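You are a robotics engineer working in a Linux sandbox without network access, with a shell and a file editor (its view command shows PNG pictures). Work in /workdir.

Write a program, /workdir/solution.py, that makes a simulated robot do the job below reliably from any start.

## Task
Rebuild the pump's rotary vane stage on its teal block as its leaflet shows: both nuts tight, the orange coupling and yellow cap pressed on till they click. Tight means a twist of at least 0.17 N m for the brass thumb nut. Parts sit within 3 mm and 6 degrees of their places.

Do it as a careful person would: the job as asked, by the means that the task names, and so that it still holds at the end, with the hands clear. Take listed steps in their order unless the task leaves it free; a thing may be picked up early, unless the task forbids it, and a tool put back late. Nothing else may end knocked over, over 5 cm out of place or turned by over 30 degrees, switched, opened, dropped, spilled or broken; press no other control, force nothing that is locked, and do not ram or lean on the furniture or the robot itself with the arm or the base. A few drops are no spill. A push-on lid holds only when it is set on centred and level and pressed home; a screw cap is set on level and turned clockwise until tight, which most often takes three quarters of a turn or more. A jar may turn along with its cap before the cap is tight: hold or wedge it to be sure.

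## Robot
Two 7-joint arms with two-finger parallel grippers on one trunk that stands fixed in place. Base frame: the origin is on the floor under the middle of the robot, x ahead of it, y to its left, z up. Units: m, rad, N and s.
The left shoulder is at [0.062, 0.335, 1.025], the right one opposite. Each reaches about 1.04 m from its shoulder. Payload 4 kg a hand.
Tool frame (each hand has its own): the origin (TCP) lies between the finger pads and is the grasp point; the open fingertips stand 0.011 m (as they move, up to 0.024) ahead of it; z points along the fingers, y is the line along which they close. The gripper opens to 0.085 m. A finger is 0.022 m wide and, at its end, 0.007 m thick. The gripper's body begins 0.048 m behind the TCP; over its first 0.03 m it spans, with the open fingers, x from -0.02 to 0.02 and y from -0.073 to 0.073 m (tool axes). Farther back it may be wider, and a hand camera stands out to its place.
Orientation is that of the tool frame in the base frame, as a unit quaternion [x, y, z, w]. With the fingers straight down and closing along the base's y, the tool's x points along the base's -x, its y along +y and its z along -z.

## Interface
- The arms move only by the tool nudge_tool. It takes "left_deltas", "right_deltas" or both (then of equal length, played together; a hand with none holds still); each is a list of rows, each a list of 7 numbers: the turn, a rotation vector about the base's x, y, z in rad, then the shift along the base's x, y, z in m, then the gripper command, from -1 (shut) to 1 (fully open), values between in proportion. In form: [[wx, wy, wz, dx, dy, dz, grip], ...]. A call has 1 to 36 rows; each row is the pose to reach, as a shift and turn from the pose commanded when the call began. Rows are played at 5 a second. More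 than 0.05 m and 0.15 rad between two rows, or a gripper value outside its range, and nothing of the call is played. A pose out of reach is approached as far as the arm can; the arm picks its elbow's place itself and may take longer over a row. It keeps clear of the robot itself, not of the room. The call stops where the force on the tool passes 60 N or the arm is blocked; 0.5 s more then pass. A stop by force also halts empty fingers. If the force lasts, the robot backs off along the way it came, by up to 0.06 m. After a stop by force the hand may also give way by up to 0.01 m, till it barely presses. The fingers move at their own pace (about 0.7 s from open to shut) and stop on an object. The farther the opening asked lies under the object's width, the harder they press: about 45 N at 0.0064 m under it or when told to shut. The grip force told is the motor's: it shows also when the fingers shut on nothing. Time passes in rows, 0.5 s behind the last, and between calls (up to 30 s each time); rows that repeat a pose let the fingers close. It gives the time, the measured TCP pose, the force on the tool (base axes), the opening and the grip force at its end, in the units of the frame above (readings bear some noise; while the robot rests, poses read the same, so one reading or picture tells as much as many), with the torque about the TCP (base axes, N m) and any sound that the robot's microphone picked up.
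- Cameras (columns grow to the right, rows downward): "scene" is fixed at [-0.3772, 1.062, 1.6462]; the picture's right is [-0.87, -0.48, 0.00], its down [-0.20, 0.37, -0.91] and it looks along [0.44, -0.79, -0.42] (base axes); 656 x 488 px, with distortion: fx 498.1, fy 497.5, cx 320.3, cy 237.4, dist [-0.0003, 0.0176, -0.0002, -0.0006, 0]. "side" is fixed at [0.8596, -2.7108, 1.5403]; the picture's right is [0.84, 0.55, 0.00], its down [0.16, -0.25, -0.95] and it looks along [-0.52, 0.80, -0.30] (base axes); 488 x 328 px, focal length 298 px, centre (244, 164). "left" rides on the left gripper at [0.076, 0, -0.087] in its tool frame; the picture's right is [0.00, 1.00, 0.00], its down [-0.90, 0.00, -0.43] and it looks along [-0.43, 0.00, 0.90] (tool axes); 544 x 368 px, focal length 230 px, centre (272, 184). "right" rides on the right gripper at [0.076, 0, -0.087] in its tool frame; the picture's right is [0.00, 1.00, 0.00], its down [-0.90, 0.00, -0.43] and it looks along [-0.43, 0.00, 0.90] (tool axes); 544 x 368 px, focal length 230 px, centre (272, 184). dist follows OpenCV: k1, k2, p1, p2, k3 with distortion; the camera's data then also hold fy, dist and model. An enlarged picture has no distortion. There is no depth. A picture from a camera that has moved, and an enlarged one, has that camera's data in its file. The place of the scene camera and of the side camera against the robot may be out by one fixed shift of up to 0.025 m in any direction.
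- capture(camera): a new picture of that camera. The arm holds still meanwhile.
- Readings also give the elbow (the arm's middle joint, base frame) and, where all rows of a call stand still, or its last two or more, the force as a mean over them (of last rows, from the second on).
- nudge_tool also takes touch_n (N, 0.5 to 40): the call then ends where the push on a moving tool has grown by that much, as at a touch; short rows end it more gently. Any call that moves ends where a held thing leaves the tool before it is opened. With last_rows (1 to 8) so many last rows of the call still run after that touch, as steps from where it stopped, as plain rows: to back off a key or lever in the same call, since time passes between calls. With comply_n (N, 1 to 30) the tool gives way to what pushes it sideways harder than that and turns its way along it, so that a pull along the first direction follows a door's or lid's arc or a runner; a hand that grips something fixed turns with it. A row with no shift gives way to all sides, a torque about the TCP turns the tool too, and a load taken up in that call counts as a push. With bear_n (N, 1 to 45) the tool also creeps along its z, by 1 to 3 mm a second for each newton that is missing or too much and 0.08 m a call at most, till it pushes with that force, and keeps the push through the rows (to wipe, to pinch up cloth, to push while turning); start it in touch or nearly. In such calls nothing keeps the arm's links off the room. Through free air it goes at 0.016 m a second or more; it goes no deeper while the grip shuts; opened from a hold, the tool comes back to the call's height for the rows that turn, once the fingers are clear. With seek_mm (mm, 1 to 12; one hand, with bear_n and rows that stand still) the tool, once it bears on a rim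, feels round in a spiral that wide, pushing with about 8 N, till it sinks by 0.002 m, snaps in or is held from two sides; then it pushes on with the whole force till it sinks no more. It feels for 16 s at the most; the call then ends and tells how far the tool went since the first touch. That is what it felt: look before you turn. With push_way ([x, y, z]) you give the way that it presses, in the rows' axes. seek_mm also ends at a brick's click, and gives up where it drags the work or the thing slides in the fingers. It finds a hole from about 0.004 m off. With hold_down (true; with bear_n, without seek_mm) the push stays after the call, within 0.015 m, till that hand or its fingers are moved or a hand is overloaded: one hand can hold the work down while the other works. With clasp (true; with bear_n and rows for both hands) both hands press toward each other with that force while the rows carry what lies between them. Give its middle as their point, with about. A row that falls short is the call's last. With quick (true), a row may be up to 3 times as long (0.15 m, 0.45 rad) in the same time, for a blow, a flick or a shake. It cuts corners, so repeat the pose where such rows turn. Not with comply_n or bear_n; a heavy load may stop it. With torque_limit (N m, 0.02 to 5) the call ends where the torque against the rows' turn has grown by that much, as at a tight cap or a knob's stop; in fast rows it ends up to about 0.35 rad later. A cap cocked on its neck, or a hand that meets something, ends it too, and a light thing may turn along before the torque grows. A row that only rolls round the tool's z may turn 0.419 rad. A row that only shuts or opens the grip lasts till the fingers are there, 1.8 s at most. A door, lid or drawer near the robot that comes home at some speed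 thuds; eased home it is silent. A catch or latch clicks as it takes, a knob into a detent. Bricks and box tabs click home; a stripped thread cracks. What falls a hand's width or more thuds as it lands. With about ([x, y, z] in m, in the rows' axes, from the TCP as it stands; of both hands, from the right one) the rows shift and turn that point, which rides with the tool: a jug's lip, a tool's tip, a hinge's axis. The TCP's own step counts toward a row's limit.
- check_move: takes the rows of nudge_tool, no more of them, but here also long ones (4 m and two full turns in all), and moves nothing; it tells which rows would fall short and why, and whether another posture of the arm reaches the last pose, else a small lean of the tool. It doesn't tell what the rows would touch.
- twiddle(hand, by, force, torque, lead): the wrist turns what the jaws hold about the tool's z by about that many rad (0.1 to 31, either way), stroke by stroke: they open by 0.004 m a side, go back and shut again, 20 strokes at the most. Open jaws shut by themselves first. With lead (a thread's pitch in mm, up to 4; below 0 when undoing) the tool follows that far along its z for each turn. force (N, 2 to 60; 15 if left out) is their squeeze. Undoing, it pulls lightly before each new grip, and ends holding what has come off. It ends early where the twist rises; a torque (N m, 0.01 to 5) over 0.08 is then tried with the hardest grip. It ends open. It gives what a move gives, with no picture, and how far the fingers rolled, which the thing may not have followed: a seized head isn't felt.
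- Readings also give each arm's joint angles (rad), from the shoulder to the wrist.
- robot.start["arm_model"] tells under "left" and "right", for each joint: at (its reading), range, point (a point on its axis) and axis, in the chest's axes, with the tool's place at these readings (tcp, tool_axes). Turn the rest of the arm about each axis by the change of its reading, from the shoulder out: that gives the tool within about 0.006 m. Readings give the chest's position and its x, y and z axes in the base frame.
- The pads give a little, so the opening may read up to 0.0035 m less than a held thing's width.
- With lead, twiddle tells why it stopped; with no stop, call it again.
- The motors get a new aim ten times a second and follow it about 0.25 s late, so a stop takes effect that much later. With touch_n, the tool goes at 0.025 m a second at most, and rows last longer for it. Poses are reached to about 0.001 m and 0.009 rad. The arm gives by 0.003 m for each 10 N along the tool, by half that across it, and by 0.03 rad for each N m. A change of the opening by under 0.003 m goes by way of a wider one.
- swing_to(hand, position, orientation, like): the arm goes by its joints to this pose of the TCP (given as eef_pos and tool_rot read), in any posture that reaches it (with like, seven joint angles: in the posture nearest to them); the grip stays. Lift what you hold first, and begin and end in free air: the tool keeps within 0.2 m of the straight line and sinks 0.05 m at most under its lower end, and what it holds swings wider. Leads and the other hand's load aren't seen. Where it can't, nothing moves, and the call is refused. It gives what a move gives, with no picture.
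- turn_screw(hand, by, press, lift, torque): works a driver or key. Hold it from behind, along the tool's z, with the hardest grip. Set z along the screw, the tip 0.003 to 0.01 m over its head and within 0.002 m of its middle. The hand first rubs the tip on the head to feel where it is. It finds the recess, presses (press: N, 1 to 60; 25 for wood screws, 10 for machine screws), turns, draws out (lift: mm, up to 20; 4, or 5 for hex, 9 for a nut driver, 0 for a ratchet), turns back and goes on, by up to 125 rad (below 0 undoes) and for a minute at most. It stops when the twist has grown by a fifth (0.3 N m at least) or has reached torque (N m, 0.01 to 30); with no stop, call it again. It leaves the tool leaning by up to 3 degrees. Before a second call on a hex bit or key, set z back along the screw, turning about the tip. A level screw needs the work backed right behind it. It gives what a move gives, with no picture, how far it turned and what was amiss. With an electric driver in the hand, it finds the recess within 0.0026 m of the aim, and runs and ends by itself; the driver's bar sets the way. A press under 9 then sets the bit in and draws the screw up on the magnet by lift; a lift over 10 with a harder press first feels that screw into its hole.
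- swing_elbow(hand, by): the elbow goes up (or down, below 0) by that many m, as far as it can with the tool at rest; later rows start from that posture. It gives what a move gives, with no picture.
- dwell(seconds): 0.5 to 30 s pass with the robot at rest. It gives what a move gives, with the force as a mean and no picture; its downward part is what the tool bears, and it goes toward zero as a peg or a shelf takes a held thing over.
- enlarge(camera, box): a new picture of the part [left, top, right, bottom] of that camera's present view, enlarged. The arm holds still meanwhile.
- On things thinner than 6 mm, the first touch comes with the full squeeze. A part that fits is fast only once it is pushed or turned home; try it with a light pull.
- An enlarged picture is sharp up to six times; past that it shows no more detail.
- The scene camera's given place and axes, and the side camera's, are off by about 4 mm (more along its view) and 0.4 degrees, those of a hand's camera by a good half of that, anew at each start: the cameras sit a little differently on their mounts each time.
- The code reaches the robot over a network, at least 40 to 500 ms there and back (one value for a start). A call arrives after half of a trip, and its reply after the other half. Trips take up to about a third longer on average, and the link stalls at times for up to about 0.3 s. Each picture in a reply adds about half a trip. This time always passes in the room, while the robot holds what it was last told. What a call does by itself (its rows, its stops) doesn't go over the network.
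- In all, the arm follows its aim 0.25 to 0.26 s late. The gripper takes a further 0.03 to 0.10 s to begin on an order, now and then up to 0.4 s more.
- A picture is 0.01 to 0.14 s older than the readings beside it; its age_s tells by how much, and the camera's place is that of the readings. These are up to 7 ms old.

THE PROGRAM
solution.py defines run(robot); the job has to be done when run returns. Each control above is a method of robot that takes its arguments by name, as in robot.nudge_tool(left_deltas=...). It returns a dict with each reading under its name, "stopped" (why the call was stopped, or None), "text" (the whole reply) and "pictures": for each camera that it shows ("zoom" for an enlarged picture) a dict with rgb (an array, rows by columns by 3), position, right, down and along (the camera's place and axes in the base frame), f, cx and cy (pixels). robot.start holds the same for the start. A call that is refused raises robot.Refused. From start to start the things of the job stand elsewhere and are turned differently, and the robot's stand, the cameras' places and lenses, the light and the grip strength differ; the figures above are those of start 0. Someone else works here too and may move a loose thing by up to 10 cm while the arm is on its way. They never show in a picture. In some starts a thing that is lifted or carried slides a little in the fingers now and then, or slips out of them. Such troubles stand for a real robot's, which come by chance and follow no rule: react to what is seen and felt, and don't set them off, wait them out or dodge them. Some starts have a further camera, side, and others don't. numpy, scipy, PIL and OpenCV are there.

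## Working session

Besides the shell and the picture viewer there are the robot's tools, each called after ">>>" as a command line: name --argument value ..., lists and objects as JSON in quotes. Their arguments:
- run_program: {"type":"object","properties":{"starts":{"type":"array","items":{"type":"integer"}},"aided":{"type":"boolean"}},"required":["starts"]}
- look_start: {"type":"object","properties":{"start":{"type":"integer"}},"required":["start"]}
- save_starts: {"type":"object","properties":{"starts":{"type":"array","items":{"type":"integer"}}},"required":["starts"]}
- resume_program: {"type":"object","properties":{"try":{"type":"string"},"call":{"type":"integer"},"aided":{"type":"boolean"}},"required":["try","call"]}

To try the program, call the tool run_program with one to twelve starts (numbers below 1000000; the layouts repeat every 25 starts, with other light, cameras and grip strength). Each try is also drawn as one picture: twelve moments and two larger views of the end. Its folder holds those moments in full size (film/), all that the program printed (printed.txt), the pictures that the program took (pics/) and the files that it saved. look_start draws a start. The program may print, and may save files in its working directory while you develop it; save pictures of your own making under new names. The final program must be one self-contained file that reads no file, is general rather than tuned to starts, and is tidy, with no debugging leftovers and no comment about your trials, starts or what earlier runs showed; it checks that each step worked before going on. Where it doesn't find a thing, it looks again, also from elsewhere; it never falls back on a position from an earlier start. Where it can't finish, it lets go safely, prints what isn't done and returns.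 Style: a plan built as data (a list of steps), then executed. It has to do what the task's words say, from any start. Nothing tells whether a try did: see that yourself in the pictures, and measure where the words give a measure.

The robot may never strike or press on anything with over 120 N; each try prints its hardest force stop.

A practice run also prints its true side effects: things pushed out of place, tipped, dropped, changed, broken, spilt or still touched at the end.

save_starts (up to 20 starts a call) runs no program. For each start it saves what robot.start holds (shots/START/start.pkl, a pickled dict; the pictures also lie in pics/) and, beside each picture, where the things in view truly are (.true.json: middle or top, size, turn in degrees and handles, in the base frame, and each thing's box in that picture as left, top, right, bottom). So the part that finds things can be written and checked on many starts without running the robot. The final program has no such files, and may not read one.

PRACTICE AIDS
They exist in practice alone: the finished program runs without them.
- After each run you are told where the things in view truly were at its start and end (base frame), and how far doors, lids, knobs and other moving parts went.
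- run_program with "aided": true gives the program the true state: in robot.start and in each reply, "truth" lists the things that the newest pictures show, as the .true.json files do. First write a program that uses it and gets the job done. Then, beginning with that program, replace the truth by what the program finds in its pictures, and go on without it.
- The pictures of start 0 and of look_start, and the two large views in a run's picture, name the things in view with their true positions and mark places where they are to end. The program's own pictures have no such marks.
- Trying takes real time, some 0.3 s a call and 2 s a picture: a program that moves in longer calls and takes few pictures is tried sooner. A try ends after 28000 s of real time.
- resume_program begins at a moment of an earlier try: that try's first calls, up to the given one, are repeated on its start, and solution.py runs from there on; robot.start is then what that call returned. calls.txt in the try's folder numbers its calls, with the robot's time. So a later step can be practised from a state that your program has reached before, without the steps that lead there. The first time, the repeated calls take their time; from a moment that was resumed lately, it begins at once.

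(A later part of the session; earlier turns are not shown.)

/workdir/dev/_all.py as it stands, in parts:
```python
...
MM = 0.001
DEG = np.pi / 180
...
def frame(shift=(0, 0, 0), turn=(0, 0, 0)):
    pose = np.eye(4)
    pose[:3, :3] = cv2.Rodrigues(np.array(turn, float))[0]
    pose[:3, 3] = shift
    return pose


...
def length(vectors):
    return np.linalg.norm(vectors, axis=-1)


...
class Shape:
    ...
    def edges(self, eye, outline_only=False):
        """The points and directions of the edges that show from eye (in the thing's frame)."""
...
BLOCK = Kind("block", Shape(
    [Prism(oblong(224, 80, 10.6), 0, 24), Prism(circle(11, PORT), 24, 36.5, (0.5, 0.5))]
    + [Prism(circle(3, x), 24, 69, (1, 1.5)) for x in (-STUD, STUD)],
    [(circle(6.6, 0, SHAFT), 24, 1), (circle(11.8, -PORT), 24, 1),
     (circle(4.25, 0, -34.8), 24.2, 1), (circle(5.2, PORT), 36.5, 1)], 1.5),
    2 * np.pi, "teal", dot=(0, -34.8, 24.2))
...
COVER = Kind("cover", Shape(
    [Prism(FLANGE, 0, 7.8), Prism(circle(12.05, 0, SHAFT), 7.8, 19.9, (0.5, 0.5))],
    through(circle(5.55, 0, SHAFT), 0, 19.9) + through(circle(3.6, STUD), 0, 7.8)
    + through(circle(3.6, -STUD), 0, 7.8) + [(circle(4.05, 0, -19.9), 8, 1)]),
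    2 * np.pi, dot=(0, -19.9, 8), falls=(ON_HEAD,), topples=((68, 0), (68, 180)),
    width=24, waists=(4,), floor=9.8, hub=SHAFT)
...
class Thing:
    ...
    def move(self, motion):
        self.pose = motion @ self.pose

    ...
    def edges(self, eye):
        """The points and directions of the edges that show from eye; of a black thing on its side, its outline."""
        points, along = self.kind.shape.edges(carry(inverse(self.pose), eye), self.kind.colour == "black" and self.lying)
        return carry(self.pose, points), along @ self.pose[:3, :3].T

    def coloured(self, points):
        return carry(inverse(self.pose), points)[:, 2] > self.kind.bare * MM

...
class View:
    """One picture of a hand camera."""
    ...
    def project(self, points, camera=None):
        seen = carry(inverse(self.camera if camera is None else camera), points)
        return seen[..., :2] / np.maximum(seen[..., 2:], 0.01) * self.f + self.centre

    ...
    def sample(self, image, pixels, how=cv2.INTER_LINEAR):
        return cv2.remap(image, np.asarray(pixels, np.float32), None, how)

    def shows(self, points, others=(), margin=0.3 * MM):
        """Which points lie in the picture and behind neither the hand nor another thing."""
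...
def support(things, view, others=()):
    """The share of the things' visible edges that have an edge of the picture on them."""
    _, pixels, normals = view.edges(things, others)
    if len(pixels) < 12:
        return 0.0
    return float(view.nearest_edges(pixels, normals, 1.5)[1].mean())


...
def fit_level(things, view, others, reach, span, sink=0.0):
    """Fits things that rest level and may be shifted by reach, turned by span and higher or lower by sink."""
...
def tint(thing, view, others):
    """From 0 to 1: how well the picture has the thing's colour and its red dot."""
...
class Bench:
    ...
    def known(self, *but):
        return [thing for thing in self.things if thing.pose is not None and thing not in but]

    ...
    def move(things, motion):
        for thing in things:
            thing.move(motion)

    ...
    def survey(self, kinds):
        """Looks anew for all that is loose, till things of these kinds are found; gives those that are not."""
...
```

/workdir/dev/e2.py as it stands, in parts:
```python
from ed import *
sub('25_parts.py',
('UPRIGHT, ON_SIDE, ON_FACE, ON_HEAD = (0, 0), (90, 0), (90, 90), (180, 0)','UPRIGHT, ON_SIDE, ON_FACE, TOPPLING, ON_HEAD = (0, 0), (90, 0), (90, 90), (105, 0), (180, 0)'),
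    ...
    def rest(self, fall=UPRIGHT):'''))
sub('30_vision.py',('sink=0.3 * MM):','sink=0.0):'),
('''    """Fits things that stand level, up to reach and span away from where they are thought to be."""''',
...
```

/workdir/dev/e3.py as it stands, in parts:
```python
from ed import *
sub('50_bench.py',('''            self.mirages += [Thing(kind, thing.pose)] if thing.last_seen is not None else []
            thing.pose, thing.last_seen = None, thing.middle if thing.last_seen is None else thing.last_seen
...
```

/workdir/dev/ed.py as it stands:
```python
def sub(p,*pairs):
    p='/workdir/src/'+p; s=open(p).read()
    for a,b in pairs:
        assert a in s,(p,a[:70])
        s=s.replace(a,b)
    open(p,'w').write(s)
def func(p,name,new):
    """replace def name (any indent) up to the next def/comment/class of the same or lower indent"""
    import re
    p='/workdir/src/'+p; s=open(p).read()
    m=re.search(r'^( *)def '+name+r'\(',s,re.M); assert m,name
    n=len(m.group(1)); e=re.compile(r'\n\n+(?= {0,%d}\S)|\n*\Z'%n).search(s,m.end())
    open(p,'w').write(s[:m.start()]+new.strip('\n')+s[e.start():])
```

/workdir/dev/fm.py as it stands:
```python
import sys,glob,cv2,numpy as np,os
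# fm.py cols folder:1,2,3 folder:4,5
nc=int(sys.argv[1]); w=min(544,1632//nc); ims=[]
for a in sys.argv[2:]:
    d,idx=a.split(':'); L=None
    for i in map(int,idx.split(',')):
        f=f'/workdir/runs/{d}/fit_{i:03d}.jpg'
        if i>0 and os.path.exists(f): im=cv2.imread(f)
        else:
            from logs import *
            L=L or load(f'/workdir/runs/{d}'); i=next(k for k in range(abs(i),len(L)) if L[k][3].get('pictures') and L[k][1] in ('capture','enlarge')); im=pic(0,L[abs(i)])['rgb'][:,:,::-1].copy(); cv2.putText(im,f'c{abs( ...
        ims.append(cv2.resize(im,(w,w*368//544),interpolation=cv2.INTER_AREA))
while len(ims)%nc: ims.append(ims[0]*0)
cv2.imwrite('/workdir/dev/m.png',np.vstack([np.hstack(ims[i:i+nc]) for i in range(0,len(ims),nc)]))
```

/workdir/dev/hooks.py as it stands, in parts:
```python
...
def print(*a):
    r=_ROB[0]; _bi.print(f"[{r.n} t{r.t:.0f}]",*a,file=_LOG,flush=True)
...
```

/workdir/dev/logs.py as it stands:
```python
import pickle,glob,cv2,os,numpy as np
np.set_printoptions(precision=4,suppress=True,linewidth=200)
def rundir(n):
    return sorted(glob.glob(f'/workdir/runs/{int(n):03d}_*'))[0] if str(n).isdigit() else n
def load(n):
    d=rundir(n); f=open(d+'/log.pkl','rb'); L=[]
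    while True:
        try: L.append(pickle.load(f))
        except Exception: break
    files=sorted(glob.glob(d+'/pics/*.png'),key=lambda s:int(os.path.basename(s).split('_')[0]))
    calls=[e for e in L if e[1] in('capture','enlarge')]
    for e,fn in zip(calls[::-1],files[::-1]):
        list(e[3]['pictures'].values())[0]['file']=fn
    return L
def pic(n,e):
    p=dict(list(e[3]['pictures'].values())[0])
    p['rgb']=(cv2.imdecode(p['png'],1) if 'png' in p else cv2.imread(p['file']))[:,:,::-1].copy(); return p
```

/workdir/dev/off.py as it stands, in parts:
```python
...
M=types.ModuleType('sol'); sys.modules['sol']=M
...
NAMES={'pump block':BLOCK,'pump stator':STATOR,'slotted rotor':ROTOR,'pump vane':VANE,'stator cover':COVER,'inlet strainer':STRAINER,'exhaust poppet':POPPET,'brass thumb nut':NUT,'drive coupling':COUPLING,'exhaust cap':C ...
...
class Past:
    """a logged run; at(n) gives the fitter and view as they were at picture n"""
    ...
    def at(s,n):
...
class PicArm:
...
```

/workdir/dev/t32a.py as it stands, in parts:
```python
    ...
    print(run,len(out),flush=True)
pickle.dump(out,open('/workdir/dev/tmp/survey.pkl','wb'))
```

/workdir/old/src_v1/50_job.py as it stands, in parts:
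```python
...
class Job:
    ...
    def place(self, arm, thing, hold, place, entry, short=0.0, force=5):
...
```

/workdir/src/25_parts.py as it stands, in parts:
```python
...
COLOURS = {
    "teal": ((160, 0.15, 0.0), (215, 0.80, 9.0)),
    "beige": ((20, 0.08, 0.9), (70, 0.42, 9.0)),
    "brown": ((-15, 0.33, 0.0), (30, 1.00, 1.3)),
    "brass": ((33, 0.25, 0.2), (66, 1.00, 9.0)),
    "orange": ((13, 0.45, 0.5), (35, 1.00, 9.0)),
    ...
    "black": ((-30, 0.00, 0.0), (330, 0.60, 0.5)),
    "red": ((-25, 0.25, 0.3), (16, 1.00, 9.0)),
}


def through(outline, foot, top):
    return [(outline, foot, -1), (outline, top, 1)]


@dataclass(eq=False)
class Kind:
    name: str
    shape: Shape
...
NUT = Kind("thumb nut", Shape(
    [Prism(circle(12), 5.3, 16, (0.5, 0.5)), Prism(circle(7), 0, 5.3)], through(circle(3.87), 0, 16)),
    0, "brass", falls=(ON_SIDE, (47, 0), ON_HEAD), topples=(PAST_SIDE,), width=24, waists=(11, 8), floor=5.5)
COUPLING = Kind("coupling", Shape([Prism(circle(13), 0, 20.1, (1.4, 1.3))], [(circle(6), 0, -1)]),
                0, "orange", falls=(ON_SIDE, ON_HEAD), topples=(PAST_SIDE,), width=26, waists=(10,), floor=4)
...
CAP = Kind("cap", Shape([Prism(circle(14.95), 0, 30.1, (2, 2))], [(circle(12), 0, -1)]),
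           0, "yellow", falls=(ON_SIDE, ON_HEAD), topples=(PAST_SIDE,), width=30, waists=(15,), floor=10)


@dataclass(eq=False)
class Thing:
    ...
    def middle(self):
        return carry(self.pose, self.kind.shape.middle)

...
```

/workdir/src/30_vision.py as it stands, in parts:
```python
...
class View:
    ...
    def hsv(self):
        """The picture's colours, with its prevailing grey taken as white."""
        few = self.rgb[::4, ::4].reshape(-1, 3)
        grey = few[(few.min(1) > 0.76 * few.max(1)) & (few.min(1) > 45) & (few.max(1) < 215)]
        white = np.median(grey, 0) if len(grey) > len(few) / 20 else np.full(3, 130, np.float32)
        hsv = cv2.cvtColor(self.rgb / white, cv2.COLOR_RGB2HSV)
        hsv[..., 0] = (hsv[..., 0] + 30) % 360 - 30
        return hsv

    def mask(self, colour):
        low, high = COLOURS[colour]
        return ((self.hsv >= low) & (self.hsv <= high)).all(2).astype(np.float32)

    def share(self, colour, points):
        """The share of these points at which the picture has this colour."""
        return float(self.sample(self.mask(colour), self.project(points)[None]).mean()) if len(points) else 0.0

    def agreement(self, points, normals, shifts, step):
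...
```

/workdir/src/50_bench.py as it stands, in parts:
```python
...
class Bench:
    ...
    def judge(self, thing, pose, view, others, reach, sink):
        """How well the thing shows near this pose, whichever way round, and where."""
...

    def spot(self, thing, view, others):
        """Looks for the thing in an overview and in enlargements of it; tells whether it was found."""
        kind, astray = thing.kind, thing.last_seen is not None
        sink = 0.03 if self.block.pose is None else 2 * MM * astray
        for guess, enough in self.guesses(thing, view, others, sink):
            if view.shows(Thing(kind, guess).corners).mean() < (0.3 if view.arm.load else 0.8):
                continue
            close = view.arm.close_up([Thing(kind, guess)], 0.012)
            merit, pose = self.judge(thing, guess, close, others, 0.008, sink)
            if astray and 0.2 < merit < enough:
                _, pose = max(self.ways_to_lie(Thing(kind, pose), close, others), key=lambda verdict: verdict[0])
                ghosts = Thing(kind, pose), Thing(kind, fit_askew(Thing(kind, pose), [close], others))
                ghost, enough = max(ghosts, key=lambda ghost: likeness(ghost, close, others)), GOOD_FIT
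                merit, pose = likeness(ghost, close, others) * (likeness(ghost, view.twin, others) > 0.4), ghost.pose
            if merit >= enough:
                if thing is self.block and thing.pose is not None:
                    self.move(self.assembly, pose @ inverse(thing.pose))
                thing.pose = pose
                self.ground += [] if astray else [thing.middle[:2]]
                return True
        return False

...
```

```bash
cd /workdir/dev && cat > t32b.py <<'E'
# per picture and true thing: refit pose, store the sample points' raw colours
from off import *
KN={k.name:k for k in NAMES.values()}
D=pickle.load(open('tmp/survey.pkl','rb')); out=[]
for i,(run,n,how,p,mount,T) in enumerate(D):
    a=PicArm(); a.mount=mount; a.width=0.085; v=View(p,a)
    T=[Thing(KN[k],q) for k,q in T]; keep=[]
    for t in T:
        if not (t.kind.colour or t.kind.dot) or v.shows(t.corners).mean()<0.8: continue
        o=[x for x in T if x is not t]
        f=fit_level([t],v,o,0.004,2*DEG)
        if f.quality>0.7: keep.append((T.index(t),f.motion@t.pose,f.quality))
    out.append(keep)
pickle.dump(out,open('tmp/survey_fit.pkl','wb')); print(sum(map(len,out)))
E
time python3 t32b.py; cat > t32c.py <<'E'
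from off import *
KN={k.name:k for k in NAMES.values()}
D=pickle.load(open('tmp/survey.pkl','rb')); F=pickle.load(open('tmp/survey_fit.pkl','rb'))
ims={}
for (run,n,how,p,mount,T),keep in zip(D,F):
    if run.split('start')[1] not in sys.argv[1:]: continue
    a=PicArm(); a.mount=mount; a.width=0.085; v=View(p,a)
    for k,pose,q in keep:
        t=Thing(KN[T[k][0]],pose)
        if t.kind in(BLOCK,COVER): continue
        pts=v.edges([t],[])[0]; pts=pts[t.coloured(pts)]; pts=0.8*pts+0.2*pts.mean(0)
        c=v.sample(v.rgb,v.project(pts)[None])[0]; c=c[np.argsort(c.sum(1))]
        print(run[4:],n,how[:3],t.kind.name,'q%.2f tint %.2f'%(q,tint(t,v,[])),*[c[int(f*(len(c)-1))].astype(int) for f in (0.1,0.3,0.5,0.7,0.9)])
E
python3 t32c.py 91 | sort -k4,5 -s
```

```text
2225
start91 22 cap cap q0.87 tint 0.40 [253 229  50] [254 249  91] [254 254  92] [254 254 102] [254 253 128]
start91 20 cap cap q0.88 tint 0.56 [250 185  55] [250 238  84] [249 246  94] [250 238 111] [252 246 121]
start91 52 cap cap q0.90 tint 1.00 [228 156  14] [252 213  48] [240 237  78] [251 250  88] [254 251 112]
start91 30 cap cap q0.91 tint 1.00 [250 208  62] [250 222  84] [249 245  78] [252 249  86] [254 252 100]
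start91 42 cap cap q0.91 tint 1.00 [186 127  14] [224 215  67] [240 234  82] [254 252  86] [253 253 115]
start91 50 cap cap q0.91 tint 1.00 [200 139  34] [252 196  43] [253 237  39] [254 253  52] [254 253  75]
start91 32 cap cap q0.92 tint 0.56 [231 193  66] [246 242  76] [253 246  79] [252 248  89] [254 253  96]
start91 40 cap cap q0.92 tint 1.00 [192 131  15] [252 203  51] [242 236  82] [254 253  83] [254 253 104]
start91 33 enl cap q0.95 tint 0.68 [253 191  33] [254 222  69] [248 245  74] [254 254  63] [254 254  84]
start91 44 enl cap q0.97 tint 0.98 [187 127  25] [254 191  29] [254 249  43] [254 254  86] [254 254 116]
start91 28 enl cap q0.98 tint 0.57 [246 178  64] [252 238  84] [254 254  80] [254 254  83] [254 254 103]
start91 20 cap coupling q0.93 tint 0.50 [153  70  37] [246 191 122] [253 209 134] [253 211 141] [253 213 147]
start91 56 cap coupling q0.94 tint 0.77 [214 117  57] [246 159  72] [247 169  85] [243 170  93] [252 178  85]
start91 22 cap coupling q0.95 tint 0.31 [188 109  64] [247 214 138] [251 225 155] [251 228 160] [251 232 167]
start91 38 cap coupling q0.95 tint 0.33 [199 116  65] [250 202 125] [254 210 130] [254 214 133] [252 214 145]
start91 54 cap coupling q0.95 tint 0.59 [234 119  61] [243 166  82] [249 170  79] [253 176  72] [246 171  88]
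start91 46 cap coupling q0.96 tint 1.00 [127  56  35] [236 156  92] [249 188 117] [250 198 131] [254 206 128]
start91 32 cap coupling q0.97 tint 0.52 [193  86  45] [244 194 120] [247 212 147] [250 219 151] [252 224 156]
start91 40 cap coupling q0.97 tint 0.82 [128  59  39] [240 177 102] [253 220 142] [253 230 159] [253 233 164]
start91 42 cap coupling q0.97 tint 0.94 [134  50  20] [218 139  86] [250 200 131] [250 210 153] [252 218 156]
start91 48 cap coupling q0.97 tint 0.93 [147  61  31] [244 188 121] [251 203 130] [254 209 131] [254 211 135]
start91 34 enl coupling q0.98 tint 0.59 [150  70  43] [252 172  74] [254 202 120] [254 202 123] [254 204 124]
start91 27 enl coupling q0.99 tint 0.36 [178  86  54] [254 209 117] [254 219 141] [254 221 143] [254 223 145]
start91 36 cap coupling q0.99 tint 0.36 [193  94  48] [251 218 138] [254 232 150] [252 233 160] [254 237 159]
start91 42 cap poppet q0.72 tint 0.84 [49 38 35] [84 74 67] [101  92  82] [125 116 103] [254 254 241]
start91 56 cap poppet q0.75 tint 0.75 [52 43 39] [83 74 62] [94 86 76] [125 118 102] [185 181 164]
start91 20 cap poppet q0.84 tint 1.00 [48 40 34] [73 64 62] [86 75 68] [95 87 78] [110 102  90]
start91 54 cap poppet q0.87 tint 0.80 [52 41 32] [65 55 47] [96 86 71] [128 119 100] [211 207 192]
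start91 22 cap poppet q0.88 tint 0.59 [55 46 40] [74 65 55] [88 77 72] [106  97  81] [116 106  97]
start91 43 enl poppet q0.90 tint 1.00 [21 14  9] [31 24 16] [47 39 38] [78 68 66] [254 249 214]
start91 30 cap poppet q1.00 tint 0.90 [63 52 47] [88 77 70] [99 87 72] [102  91  80] [120 107  87]
start91 32 cap poppet q1.00 tint 1.00 [75 63 55] [91 78 63] [100  89  80] [108  98  89] [119 107  92]
start91 30 cap rotor stand q0.98 tint 0.23 [201 179 170] [253 252 226] [253 253 238] [254 254 247] [254 253 254]
start91 32 cap rotor stand q1.00 tint 0.31 [203 174 143] [254 254 223] [254 254 235] [254 254 248] [254 254 254]
start91 40 cap rotor stand q0.94 tint 0.58 [124 105  88] [143 126 112] [183 165 152] [244 240 230] [254 253 250]
start91 42 cap rotor stand q0.98 tint 0.85 [118 102  89] [138 121 107] [198 170 141] [239 235 220] [254 254 240]
start91 43 enl rotor stand q0.97 tint 0.36 [117 101  85] [133 115  97] [209 179 147] [254 253 225] [254 253 239]
start91 54 cap rotor stand q1.00 tint 0.17 [251 241 204] [252 251 234] [254 254 236] [253 252 246] [254 254 249]
start91 56 cap rotor stand q0.99 tint 0.41 [233 203 172] [226 220 195] [253 252 220] [254 254 230] [254 253 237]
start91 56 cap strainer q0.88 tint 1.00 [ 41  54 128] [ 62  84 187] [ 75  94 194] [ 83 104 204] [108 117 185]
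start91 26 enl strainer q0.92 tint 1.00 [27 27 59] [153 171 254] [156 173 254] [158 175 254] [162 178 254]
start91 20 cap strainer q0.94 tint 1.00 [36 43 93] [113 125 198] [140 155 230] [144 160 234] [148 164 240]
start91 22 cap strainer q0.94 tint 1.00 [ 51  57 102] [153 168 228] [160 176 239] [191 188 205] [177 184 237]
start91 30 cap strainer q0.97 tint 1.00 [38 46 97] [110 125 205] [132 146 227] [135 152 232] [137 155 239]
start91 32 cap strainer q0.97 tint 1.00 [ 48  55 103] [132 148 218] [145 156 226] [147 163 232] [154 171 239]
start91 54 cap strainer q0.97 tint 1.00 [ 37  53 138] [ 77  97 202] [ 80 104 210] [ 90 107 208] [ 95 112 215]
start91 20 cap thumb nut q0.99 tint 0.27 [169 153  93] [240 236 187] [249 247 200] [253 252 202] [254 254 202]
start91 20 cap thumb nut q0.97 tint 0.18 [160 147 134] [236 233 216] [246 243 233] [251 250 243] [253 253 248]
start91 22 cap thumb nut q0.97 tint 0.06 [197 189 142] [242 240 204] [247 245 221] [251 250 238] [254 253 242]
start91 22 cap thumb nut q0.96 tint 0.14 [159 142 127] [233 227 217] [246 245 238] [252 250 244] [254 253 249]
start91 23 enl thumb nut q0.96 tint 0.31 [175 151 120] [254 254 195] [254 254 208] [254 254 239] [254 254 252]
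start91 26 enl thumb nut q0.96 tint 0.34 [143 119  78] [254 254 197] [254 254 208] [254 254 230] [254 254 254]
start91 27 enl thumb nut q0.96 tint 0.19 [118  88  55] [254 254 200] [254 254 215] [254 254 243] [254 254 254]
start91 30 cap thumb nut q0.98 tint 1.00 [162 145  47] [232 229 120] [247 243 119] [254 250 118] [251 247 131]
start91 32 cap thumb nut q1.00 tint 0.59 [163 151  48] [235 225 105] [248 241 106] [253 249 111] [252 248 118]
start91 34 enl thumb nut q0.98 tint 1.00 [104  86  26] [254 242  75] [254 246  79] [254 249  84] [254 254  91]
start91 36 cap thumb nut q0.98 tint 0.37 [169 156  86] [247 245 175] [253 253 190] [254 254 222] [254 254 247]
start91 36 cap thumb nut q0.96 tint 0.34 [195 172 119] [245 242 176] [250 246 198] [245 242 237] [254 253 239]
start91 38 cap thumb nut q1.00 tint 1.00 [167 137  35] [249 203  69] [254 211  63] [252 224  70] [250 230  84]
start91 38 cap thumb nut q0.99 tint 1.00 [143 114  47] [230 202  76] [244 209  76] [250 216  87] [247 237  98]
start91 40 cap thumb nut q0.98 tint 1.00 [115  80  33] [217 198 116] [247 244 143] [254 251 141] [254 252 154]
start91 40 cap thumb nut q0.98 tint 1.00 [140 102  33] [243 238 120] [254 253 113] [254 252 125] [254 253 136]
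start91 42 cap thumb nut q1.00 tint 1.00 [144 109  40] [254 248  95] [251 248 108] [254 252 115] [254 253 125]
start91 46 cap thumb nut q1.00 tint 1.00 [117  83  35] [231 228 158] [254 253 145] [254 254 152] [253 252 167]
start91 46 cap thumb nut q1.00 tint 1.00 [137 111  46] [230 219  88] [241 228 104] [250 239  97] [250 246 105]
start91 48 cap thumb nut q1.00 tint 0.26 [147 123  89] [243 241 237] [253 253 237] [253 252 247] [254 254 250]
start91 48 cap thumb nut q0.98 tint 1.00 [172 153  72] [238 232 136] [238 233 162] [245 241 170] [247 246 186]
start91 52 cap thumb nut q0.93 tint 1.00 [115  80  32] [220 173  57] [252 180  54] [252 182  57] [253 211  61]
start91 54 cap thumb nut q0.98 tint 1.00 [131 104  59] [204 146  65] [219 155  64] [220 158  71] [225 176  75]
start91 56 cap thumb nut q0.92 tint 1.00 [174 114  25] [202 148  67] [218 159  73] [219 163  75] [222 180  73]
start91 56 cap vane q0.71 tint 1.00 [146  86  59] [152 107  81] [160 124  96] [171 133 107] [202 172 139]
start91 22 cap vane q0.73 tint 0.66 [113  82  59] [148 115  93] [181 129 102] [207 147 118] [215 163 137]
start91 30 cap vane q0.74 tint 1.00 [119  90  67] [154  90  68] [161 100  77] [152 131 106] [182 139 114]
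start91 54 cap vane q0.74 tint 1.00 [128  88  63] [143 104  79] [168 111  82] [171 126  98] [219 194 161]
start91 32 cap vane q0.81 tint 1.00 [147 112  86] [168 107  86] [167 121  95] [181 136 110] [193 152 126]
start91 56 cap vane q0.82 tint 1.00 [141  81  54] [143 106  79] [159 108  80] [160 120  92] [197 175 146]
start91 42 cap vane q0.83 tint 1.00 [119  76  55] [135 102  91] [171 115  98] [178 119 102] [194 167 134]
start91 20 cap vane q0.84 tint 1.00 [101  73  54] [141  93  71] [174 113  89] [204 153 124] [205 168 143]
start91 30 cap vane q0.84 tint 1.00 [117  76  54] [117  87  66] [132 104  83] [138 113  91] [177 149 121]
start91 32 cap vane q0.87 tint 1.00 [175 102  74] [180 103  76] [176 111  84] [167 123  97] [174 148 121]
start91 40 cap vane q0.87 tint 1.00 [107  75  53] [150 105  92] [153 128 117] [197 140 125] [203 151 137]
start91 42 cap vane q0.89 tint 1.00 [118  90  66] [153 115 107] [163 131 122] [190 138 126] [196 177 149]
start91 40 cap vane q0.91 tint 1.00 [108  78  56] [137 102  87] [188 110  89] [188 129 114] [191 173 147]
start91 43 enl vane q0.94 tint 1.00 [105  47  27] [102  61  47] [161  90  69] [171 100  78] [166 138 106]
start91 43 enl vane q0.95 tint 1.00 [69 45 29] [112  69  49] [124  88  68] [165 106  90] [168 141 108]
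real	1m35.677s
user	1m32.120s
sys	0m1.642s
```

```bash
cd /workdir && cat dev/ed.py; grep -h "TAKEN" runs/040_*/dev.txt runs/037_*/dev.txt runs/039_*/dev.txt | sed 's/thumb nut/nut/' | awk '{print $4, $5}' | sort | awk '{a[$1]=a[$1]" "$2*1000} END{for(k in a){n=split(a[k],x," "); print k,n,x[1],x[2],x[3],"..",x[int(n/2)],"..",x[n-5],x[n-4],x[n-3],x[n-2],x[n-1],x[n]}}'; grep -n "TAKEN\|between the fingers" runs/040_start91/dev.txt | cut -c1-120
```

```text
def sub(p,*pairs):
    p='/workdir/src/'+p; s=open(p).read()
    for a,b in pairs:
        assert a in s,(p,a[:70])
        s=s.replace(a,b)
    open(p,'w').write(s)
def func(p,name,new):
    """replace def name (any indent) up to the next def/comment/class of the same or lower indent"""
    import re
    p='/workdir/src/'+p; s=open(p).read()
    m=re.search(r'^( *)def '+name+r'\(',s,re.M); assert m,name
    n=len(m.group(1)); e=re.compile(r'\n\n+(?= {0,%d}\S)|\n*\Z'%n).search(s,m.end())
    open(p,'w').write(s[:m.start()]+new.strip('\n')+s[e.start():])
rotor 45 9.6 9.6 9.8 .. 10 .. 10.1 10.1 10.1 10.2 10.3 10.4
vane 61 4.4 4.6 4.6 .. 5.1 .. 5.4 5.4 5.4 5.5 5.5 5.6
poppet 27 14.6 14.7 14.7 .. 14.9 .. 15.1 15.2 15.3 15.4 15.7 15.7
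cap 30 29.2 29.4 29.5 .. 29.7 .. 30.1 30.1 30.1 30.2 30.2 30.3
strainer 46 24.2 24.9 26.8 .. 27.6 .. 28 28 28 28 28.1 28.2
nut 84 16 23 23.1 .. 23.7 .. 24.2 25.4 25.5 25.9 25.9 26
stator 39 57.5 57.6 57.6 .. 58 .. 58.2 58.2 58.3 58.3 58.3 58.4
coupling 28 25.5 25.5 25.6 .. 25.8 .. 26 26 26.1 26.1 26.1 26.2
cover 28 22.9 23 23 .. 23.5 .. 24 24 24.1 24.1 24.2 24.2
30:[64 t96]   TAKEN stator 0.0583 [ 0.86  0.1  -1.71] yaw 0.1 tilt 0.2
65:[99 t148]   TAKEN stator 0.0582 [-0.64 -0.05 -0.18] yaw 0.0 tilt 0.2
210:[158 t384]   TAKEN rotor 0.01 [0.41 0.48 0.03] yaw -0.2 tilt 0.1
302:[192 t496]   TAKEN rotor 0.0096 [0.25 0.11 0.34] yaw -17.9 tilt 0.5
318:[218 t536]   TAKEN rotor 0.0099 [-0.24 -0.03  0.31] yaw -0.3 tilt 0.2
380:[259 t630]   TAKEN vane 0.0051 [-1.01  0.   -0.31] yaw -0.0 tilt 0.1
404:[285 t665]   TAKEN vane 0.0056 [ 0.1  -0.    0.65] yaw -0.0 tilt 0.0
424:[322 t723]   TAKEN cover 0.0238 [-0.05 -0.21 -0.14] yaw 0.2 tilt 0.4
506:[384 t844]   TAKEN thumb nut 0.0235 [-0.07 -2.14 -0.37] yaw 0.1 tilt 0.2
528:[408 t886]   TAKEN thumb nut 0.0254 [-0.23 -0.73  0.18] yaw 0.2 tilt 0.5
804:[576 t1302]   TAKEN thumb nut 0.026 [-0.47  0.06  0.18] yaw -0.1 tilt 0.1
836:[637 t1924]   TAKEN thumb nut 0.0259 [-0.35  0.36 -0.56] yaw 0.2 tilt 0.1
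899:[711 t2601]   TAKEN thumb nut 0.0255 [-0.36  0.03 -0.31] yaw -0.1 tilt 0.3
1140:[842 t3461]   TAKEN thumb nut 0.0259 [ 0.55 -0.16 -0.76] yaw -0.2 tilt 0.2
```

```bash
cd /workdir/dev && python3 - <<'E'
from ed import *
sub('25_parts.py',('''    "red": ((-25, 0.25, 0.3), (16, 1.00, 9.0)),
}
''','''    "red": ((-25, 0.25, 0.3), (16, 1.00, 9.0)),
}
# The least and the most red, green and blue of the light colours where glare washes them out.
WASHED_OUT = {
    "beige": ((238, 225, 180), (256, 256, 256)),
    "brass": ((235, 215, 0), (256, 256, 256)),
    "orange": ((240, 150, 70), (256, 244, 200)),
    "yellow": ((238, 200, 0), (256, 256, 185)),
    "blue": ((100, 120, 225), (200, 215, 256)),
}
'''),('''waists=(15,), floor=10)
''','''waists=(15,), floor=10)
LOOKALIKES = (NUT, COUPLING, CAP)
'''))
func('30_vision.py','mask','''
    def mask(self, colour):
        """Per pixel 1 where the picture has this colour, less where it may be washed out, and else 0."""
        def within(image, low, high):
            return ((image >= low) & (image <= high)).all(2).astype(np.float32)
        washed = within(self.rgb, *WASHED_OUT[colour]) if colour in WASHED_OUT else 0
        return np.maximum(within(self.hsv, *COLOURS[colour]), 0.6 * washed)
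''')
E
cat > t32d.py <<'E'
# tint of true things, and confusion among look-alikes, at several gains
from off import *
from collections import defaultdict
KN={k.name:k for k in NAMES.values()}
D=pickle.load(open('tmp/survey.pkl','rb')); F=pickle.load(open('tmp/survey_fit.pkl','rb'))
W=dict(M.WASHED_OUT)
for gain in (0.7,1,1.35):
  R=defaultdict(list)
  for (run,n,how,p,mount,T),keep in zip(D,F):
    if not keep: continue
    a=PicArm(); a.mount=mount; a.width=0.085; v=View(p|{'rgb':np.minimum(p['rgb']*float(gain),255)},a)
    for k,pose,q in keep:
        t=Thing(KN[T[k][0]],pose); r=[]
        for w in ({},W):
            M.WASHED_OUT=w; r.append(tint(t,v,[]))
        R[t.kind.name].append(r+[run.endswith('91')])
  for k,r in R.items():
    r=np.array(r); print(gain,k,len(r),'share<0.75 old %.3f new %.3f'%tuple((r[:,:2]<0.75).mean(0)),' s91 min',r[r[:,2]>0,:2].min(0),flush=True)
E
time python3 t32d.py
```

```text
0.7 block 178 share<0.75 old 0.017 new 0.017  s91 min [0.6 0.6]
0.7 vane 515 share<0.75 old 0.006 new 0.006  s91 min [0.6633 0.6633]
0.7 strainer 156 share<0.75 old 0.000 new 0.000  s91 min [1. 1.]
0.7 thumb nut 407 share<0.75 old 0.081 new 0.081  s91 min [0.0735 0.0735]
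0.7 coupling 176 share<0.75 old 0.051 new 0.051  s91 min [0.3285 0.3285]
0.7 cap 201 share<0.75 old 0.025 new 0.025  s91 min [0.434 0.434]
0.7 rotor stand 115 share<0.75 old 0.061 new 0.061  s91 min [0.0905 0.0905]
0.7 poppet 314 share<0.75 old 0.038 new 0.038  s91 min [0.9746 0.9746]
0.7 cover 163 share<0.75 old 0.325 new 0.325  s91 min [0.6 0.6]
1 block 178 share<0.75 old 0.017 new 0.017  s91 min [0.6 0.6]
1 vane 515 share<0.75 old 0.006 new 0.006  s91 min [0.6621 0.6621]
1 strainer 156 share<0.75 old 0.000 new 0.000  s91 min [1. 1.]
1 thumb nut 407 share<0.75 old 0.076 new 0.000  s91 min [0.0619 0.98  ]
1 coupling 176 share<0.75 old 0.045 new 0.000  s91 min [0.3106 1.    ]
1 cap 201 share<0.75 old 0.025 new 0.000  s91 min [0.3986 1.    ]
1 rotor stand 115 share<0.75 old 0.052 new 0.000  s91 min [0.1745 0.8713]
1 poppet 314 share<0.75 old 0.057 new 0.057  s91 min [0.5919 0.5919]
1 cover 163 share<0.75 old 0.319 new 0.319  s91 min [0.6 0.6]
1.35 block 178 share<0.75 old 0.022 new 0.022  s91 min [0.6 0.6]
1.35 vane 515 share<0.75 old 0.029 new 0.029  s91 min [0. 0.]
1.35 strainer 156 share<0.75 old 0.019 new 0.013  s91 min [0.381  0.3875]
1.35 thumb nut 407 share<0.75 old 0.209 new 0.000  s91 min [0.0177 1.    ]
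1.35 coupling 176 share<0.75 old 0.222 new 0.062  s91 min [0.2462 0.4002]
1.35 cap 201 share<0.75 old 0.075 new 0.000  s91 min [0. 1.]
1.35 rotor stand 115 share<0.75 old 0.296 new 0.000  s91 min [0.0338 1.    ]
1.35 poppet 314 share<0.75 old 0.127 new 0.127  s91 min [0. 0.]
1.35 cover 163 share<0.75 old 0.417 new 0.417  s91 min [0.6 0.6]
real	2m21.491s
user	2m13.995s
sys	0m4.476s
```

```bash
cd /workdir/dev && cat > t32e.py <<'E'
from off import *
from collections import defaultdict
KN={k.name:k for k in NAMES.values()}
D=pickle.load(open('tmp/survey.pkl','rb')); F=pickle.load(open('tmp/survey_fit.pkl','rb'))
def hsv2(self,top):
        few = self.rgb[::4, ::4].reshape(-1, 3)
        grey = few[(few.min(1) > 0.76 * few.max(1)) & (few.min(1) > top[0]) & (few.max(1) < top[1])]
        white = np.median(grey, 0) if len(grey) > len(few) / 20 else np.full(3, top[2], np.float32)
        hsv = cv2.cvtColor(self.rgb / white, cv2.COLOR_RGB2HSV)
        hsv[..., 0] = (hsv[..., 0] + 30) % 360 - 30
        return hsv
for gain in (1,1.35):
  R=defaultdict(list)
  for (run,n,how,p,mount,T),keep in zip(D,F):
    if not keep or how!='enlarge': continue
    a=PicArm(); a.mount=mount; a.width=0.085; v=View(p|{'rgb':np.minimum(p['rgb']*float(gain),255)},a)
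    H=[hsv2(v,t) for t in ((45,215,130),(45,245,130),(45,256,130),(60,250,130))]
    for k,pose,q in keep:
        t=Thing(KN[T[k][0]],pose); r=[]
        for h in H:
            v.hsv=h; r.append(tint(t,v,[]))
        R[t.kind.name].append(r)
        if gain==1 and r[0]<0.8: print(run,n,t.kind.name,np.array(r))
  for k,r in R.items():
    r=np.array(r); print(gain,k,len(r),(r<0.8).sum(0),flush=True)
E
time python3 t32e.py
```

```text
1 block 37 [0 0 0 0]
1 vane 372 [0 0 0 0]
1 poppet 188 [0 0 0 0]
1 thumb nut 121 [0 0 0 0]
1 rotor stand 24 [0 1 1 1]
1 cap 52 [0 0 0 0]
1 strainer 51 [0 0 0 0]
1 coupling 53 [0 0 0 0]
1 cover 42 [0 0 0 0]
1.35 block 37 [0 0 0 0]
1.35 vane 372 [0 0 0 0]
1.35 poppet 188 [0 0 0 0]
1.35 thumb nut 121 [0 0 0 0]
1.35 rotor stand 24 [0 0 1 0]
1.35 cap 52 [0 0 0 0]
1.35 strainer 51 [1 1 1 1]
1.35 coupling 53 [5 5 5 5]
1.35 cover 42 [0 0 0 0]
real	1m35.826s
user	1m31.449s
sys	0m2.335s
```

```bash
cd /workdir/dev && cat > t32f.py <<'E'
from off import *
from collections import defaultdict
KN={k.name:k for k in NAMES.values()}
D=pickle.load(open('tmp/survey.pkl','rb')); F=pickle.load(open('tmp/survey_fit.pkl','rb'))
R=defaultdict(list)
for (run,n,how,p,mount,T),keep in zip(D,F):
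    if not keep or how!='enlarge' or p['f']<700: continue
    a=PicArm(); a.mount=mount; a.width=0.085; v=View(p,a)
    for k,pose,q in keep:
        t=Thing(KN[T[k][0]],pose)
        if t.kind not in LOOKALIKES: continue
        for r in LOOKALIKES:
            g=Thing(r,pose); f=fit_level([g],v,[],0.008,0,2*MM); g.move(f.motion)
            R[t.kind.name,r.name].append((f.quality,f.quality*tint(g,v,[]),q-f.quality))
for k,r in sorted(R.items()):
    r=np.array(r); print(k,len(r),np.percentile(r[:,0],(0,10,50,90,100)).round(2),np.percentile(r[:,1],(0,50,90,100)).round(2),r[:,2].min().round(2))
E
time python3 t32f.py
```

```text
('cap', 'cap') 45 [0.91 0.94 0.98 1.   1.  ] [0.91 0.98 1.   1.  ] -0.01
('cap', 'coupling') 45 [0.33 0.39 0.49 0.57 0.58] [0.   0.05 0.46 0.56] 0.38
('cap', 'thumb nut') 45 [0.26 0.31 0.36 0.45 0.48] [0.26 0.36 0.45 0.48] 0.5
('coupling', 'cap') 45 [0.32 0.35 0.52 0.62 0.74] [0.   0.   0.   0.53] 0.18
('coupling', 'coupling') 45 [0.71 0.77 0.87 0.98 0.99] [0.71 0.87 0.98 0.99] -0.03
('coupling', 'thumb nut') 45 [0.43 0.46 0.58 0.75 0.82] [0.   0.   0.   0.77] 0.16
('thumb nut', 'cap') 97 [0.18 0.3  0.44 0.59 0.75] [0.05 0.36 0.51 0.63] 0.21
('thumb nut', 'coupling') 97 [0.41 0.48 0.56 0.7  0.84] [0.   0.01 0.24 0.54] 0.13
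('thumb nut', 'thumb nut') 97 [0.72 0.82 0.93 0.97 0.99] [0.72 0.93 0.97 0.99] -0.04
real	0m27.041s
user	0m24.873s
sys	0m1.441s
```

```bash
cd /workdir/dev && python3 - <<'E'
from ed import *
sub('25_parts.py',('(256, 244, 200)','(256, 250, 200)'))
sub('50_bench.py',('''    def spot(self, thing, view, others):''','''    def outdone(self, ghost, merit, view, others):
        """Tells whether another of the parts that glare makes look alike shows better at this place."""
        rivals = [Thing(kind) for kind in LOOKALIKES if ghost.kind in LOOKALIKES and kind is not ghost.kind]
        return any(self.judge(rival, pose, view, others, 0.008, 2 * MM)[0] > merit + 0.1
                   for rival, pose in product(rivals, (ghost.pose, frame((*ghost.middle[:2], self.table)))))

    def spot(self, thing, view, others):'''),
('''            if merit >= enough:
                if thing is self.block''','''            if merit >= enough and not self.outdone(Thing(kind, pose), merit, close, others):
                if thing is self.block'''))
E
grep -n "judge block\|INSPECT" ../runs/040_start91/dev.txt | cut -c1-110 | head -40; python3 fm.py 3 040_start91:-70,-71,-74,-75,-78,-77
```

```text
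1:[8 t16]     judge block 0.94 [507.51 213.73 737.2 ] yaw 144.5 tilt 0.0
8:[23 t37]     judge block 0.93 [507.9  211.84 739.84] yaw 144.7 tilt 0.0
33:[71 t104]     judge block 0.28 [507.8  211.94 739.84] yaw 144.7 tilt 0.0
34:[72 t104]     judge block 0.26 [507.74 212.02 739.84] yaw 144.7 tilt 0.0
73:[114 t164]   INSPECT stator [-0.13 -0.01 -0.95] yaw -0.1 tilt 0.2 q=0.98
75:[119 t168]     judge block 0.79 [507.73 211.87 739.84] yaw 144.6 tilt 0.0
213:[165 t392]     judge block 0.92 [507.84 211.91 739.84] yaw 144.7 tilt 0.0
310:[207 t516]   INSPECT rotor [0.42 0.25 0.01] yaw 20.3 tilt 0.2 q=0.85
312:[210 t524]   INSPECT rotor [ 0.51  0.15 -0.33] yaw 20.0 tilt 0.2 q=0.79
321:[223 t540]   INSPECT rotor [-0.11 -0.16 -1.13] yaw 0.4 tilt 0.3 q=0.90
323:[228 t545]     judge block 0.59 [507.96 211.54 739.84] yaw 144.7 tilt 0.0
324:[229 t545]     judge block 0.62 [508.03 211.51 739.84] yaw 144.7 tilt 0.0
390:[277 t653]   INSPECT vane [-0.4  0.   0. ] yaw -0.0 tilt 0.0 q=0.85
411:[300 t684]   INSPECT vane [-0.8  0.   0. ] yaw -0.0 tilt 0.0 q=0.90
432:[338 t742]   INSPECT cover [ 0.06  0.09 -0.02] yaw -0.1 tilt 0.3 q=0.97
434:[345 t755]     judge block 0.69 [508.21 211.54 740.05] yaw 144.7 tilt 0.0
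536:[423 t902]   INSPECT thumb nut None q=0.40
538:[426 t904]   INSPECT thumb nut [-0.47 -0.21  0.08] yaw 0.0 tilt 0.1 q=0.66
544:[431 t911]   INSPECT thumb nut None q=0.41
546:[434 t915]   INSPECT thumb nut None q=0.62
630:[486 t1056]   INSPECT thumb nut None q=0.45
632:[489 t1060]   INSPECT thumb nut [-0.51 -0.22  0.03] yaw 0.0 tilt 0.1 q=0.66
638:[494 t1066]   INSPECT thumb nut None q=0.46
640:[497 t1070]   INSPECT thumb nut None q=0.57
820:[615 t1896]   INSPECT thumb nut None q=0.53
822:[620 t1908]   INSPECT thumb nut None q=0.51
824:[623 t1911]   INSPECT thumb nut None q=0.61
827:[626 t1914]   INSPECT thumb nut None q=0.64
829:[629 t1918]   INSPECT thumb nut [-0.05  0.27  6.63] yaw 0.0 tilt 0.1 q=0.65
846:[665 t2504]   INSPECT thumb nut None q=0.71
848:[670 t2516]   INSPECT thumb nut None q=0.61
850:[673 t2520]   INSPECT thumb nut None q=0.68
890:[700 t2589]   INSPECT thumb nut None q=0.71
892:[703 t2593]   INSPECT thumb nut [ 0.05 -0.08  3.51] yaw -0.0 tilt 0.4 q=0.75
909:[739 t3180]   INSPECT thumb nut None q=0.57
911:[744 t3192]   INSPECT thumb nut None q=0.49
913:[747 t3196]   INSPECT thumb nut None q=0.48
1131:[831 t3451]   INSPECT thumb nut None q=0.44
1133:[834 t3455]   INSPECT thumb nut [ 0.11 -0.15  6.66] yaw 0.0 tilt 0.1 q=0.66
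1150:[870 t4040]   INSPECT thumb nut None q=0.55
```

View /workdir/dev/m.png

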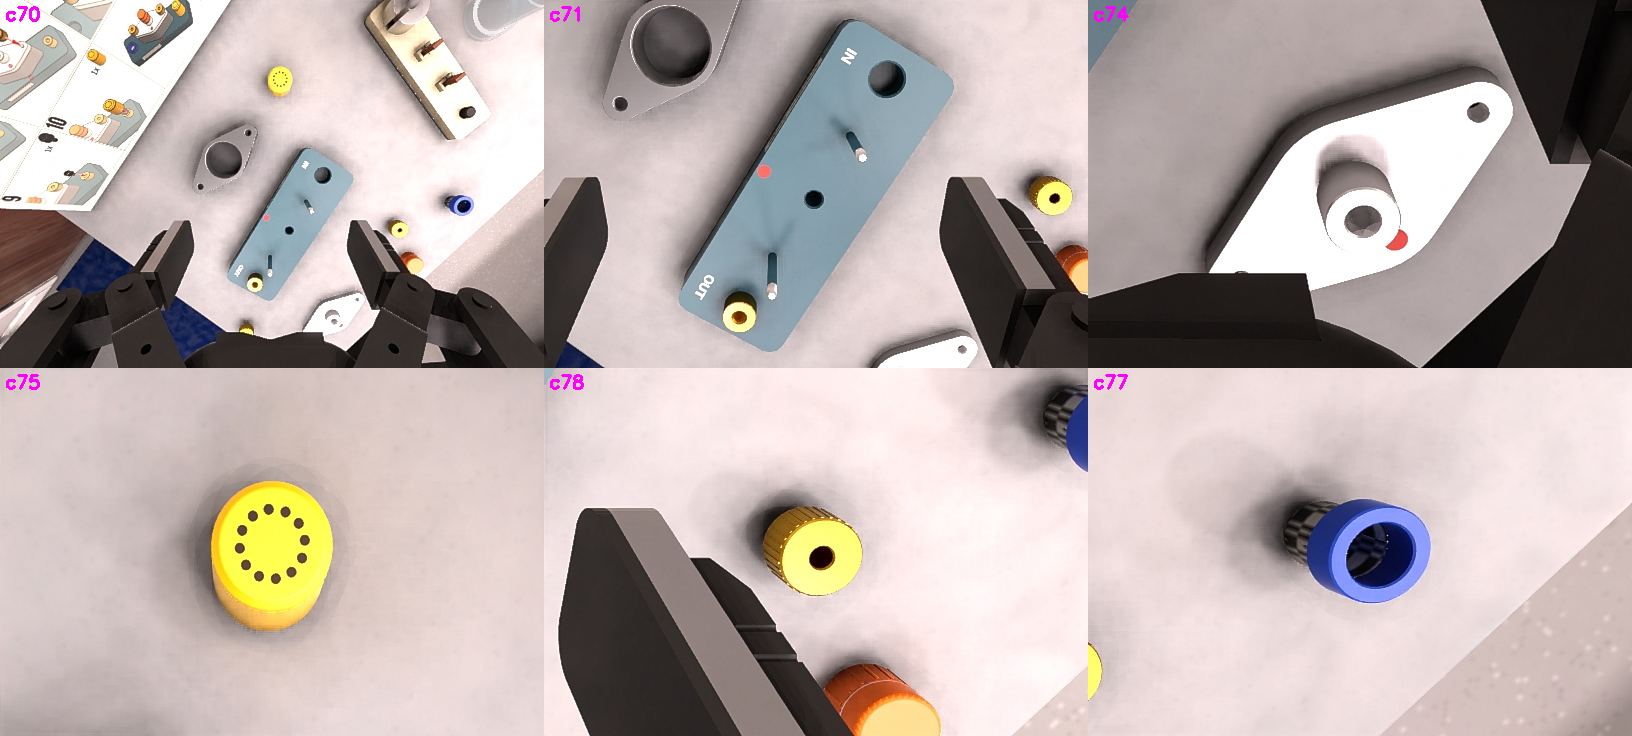

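```bash
cd /workdir/dev && cat > t33.py <<'E'
# all logged pictures of some runs: tint of the known things under variants of the white estimate
from off import *
from collections import defaultdict
def hsv2(self,top,blue,q=50):
        few = self.rgb[::4, ::4].reshape(-1, 3)
        grey = few[(few.min(1) > 0.76 * few.max(1)) & (few.min(1) > 45) & (few.max(1) < top) & (few[:,0]>blue*few[:,2])]
        white = np.median(grey, 0) if len(grey) > len(few) / 20 else np.full(3, 130, np.float32)
        hsv = cv2.cvtColor(self.rgb / white, cv2.COLOR_RGB2HSV)
        hsv[..., 0] = (hsv[..., 0] + 30) % 360 - 30
        return hsv
R=defaultdict(list)
for run in sys.argv[1:]:
    P=Past(run)
    for n in sorted(P.S):
        if P.S[n]['why'] not in('spot','sighting') or n>400: continue
        f,arm,v=P.at(n); b=f.bench
        ts=[t for t in b.known() if (t.kind.colour or t.kind.dot) and v.shows(t.corners).mean()>0.7]
        ts=[t for t in ts if length(v.project(t.middle)-v.size/2)<60 and support([t],v,b.known(t))>0.55]
        if not ts: continue
        H=[hsv2(v,*t) for t in ((215,0),(215,.85),(235,.85),(250,.85))]
        for t in ts:
            r=[]
            for h in H: v.hsv=h; r.append(tint(t,v,b.known(t)))
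            R[t.kind.name].append(r)
            if min(r)<0.8: print(run,n,P.S[n]['why'],t.kind.name,np.array(r).round(2),flush=True)
for k,r in R.items():
    r=np.array(r); print(k,len(r),(r<0.8).sum(0),flush=True)
E
(python3 t33.py 040_start91 025_start50 040_start98 040_start92 037_start1018 037_start77 > tmp/a.txt &  python3 t33.py 040_start96 040_start89 040_start93 037_start1016 037_start1000 039_start22 039_start20 039_start14 > tmp/b.txt; wait); cat tmp/a.txt tmp/b.txt
```

```text
040_start91 71 spot block [0.29 1.   1.   1.  ]
040_start91 72 spot block [0.28 1.   1.   1.  ]
040_start91 114 sighting block [0.61 0.61 0.61 0.61]
040_start91 228 spot block [0.77 0.99 0.99 0.98]
025_start50 104 sighting block [0.55 0.55 0.55 0.55]
040_start92 101 sighting block [0.64 0.64 0.64 0.64]
037_start1018 60 sighting block [0.47 0.47 0.47 0.47]
037_start77 136 sighting vane [0.46 0.46 0.46 0.46]
block 17 [7 4 4 4]
cover 10 [0 0 0 0]
cap 7 [0 0 0 0]
strainer 10 [0 0 0 0]
thumb nut 18 [0 0 0 0]
vane 20 [1 1 1 1]
rotor stand 1 [0 0 0 0]
coupling 6 [0 0 0 0]
poppet 5 [0 0 0 0]
040_start96 335 sighting cap [0.07 1.   1.   1.  ]
040_start93 60 sighting block [0.6 0.6 0.6 0.6]
037_start1016 79 sighting block [0.6 0.6 0.6 0.6]
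037_start1016 202 sighting block [0.26 0.26 0.26 0.26]
037_start1000 85 sighting block [0.48 0.48 0.48 0.48]
039_start22 160 spot block [0.79 0.79 0.79 0.79]
039_start20 296 sighting thumb nut [0.76 1.   1.   1.  ]
039_start20 336 spot block [0.6 0.6 0.6 0.6]
039_start14 64 sighting block [0.63 0.64 0.63 0.63]
block 20 [7 7 7 7]
vane 16 [0 0 0 0]
cover 13 [0 0 0 0]
coupling 13 [0 0 0 0]
strainer 6 [0 0 0 0]
cap 16 [1 0 0 0]
thumb nut 21 [1 0 0 0]
poppet 7 [0 0 0 0]
rotor stand 5 [0 0 0 0]
```

```bash
cd /workdir/dev && python3 - <<'E'
from ed import *
sub('30_vision.py',('''        """The picture's colours, with its prevailing grey taken as white."""''','''        """The picture's colours, with its prevailing grey taken as white; a pale teal is no grey."""'''),
('''        grey = few[(few.min(1) > 0.76 * few.max(1)) & (few.min(1) > 45) & (few.max(1) < 215)]
''','''        least, most = few.min(1), few.max(1)
        grey = few[(least > 0.76 * most) & (least > 45) & (most < 235) & (few[:, 0] > 0.85 * few[:, 2])]
'''))
E
cd .. && cat dev/build.sh && bash dev/build.sh && python3 -c "import ast;ast.parse(open('solution.py').read())"
```

```text
#!/bin/bash
# build.sh [RUNFOLDER CALL]
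cd /workdir; cat src/*.py dev/rec.py dev/hooks.py > solution.py
[ -n "$1" ] && echo "_REPLAY=('/workdir/runs/$1',$2)" >> solution.py
python -m pyflakes solution.py 2>/dev/null; python -c "import runpy; runpy.run_path('solution.py')"; date
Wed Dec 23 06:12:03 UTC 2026
```

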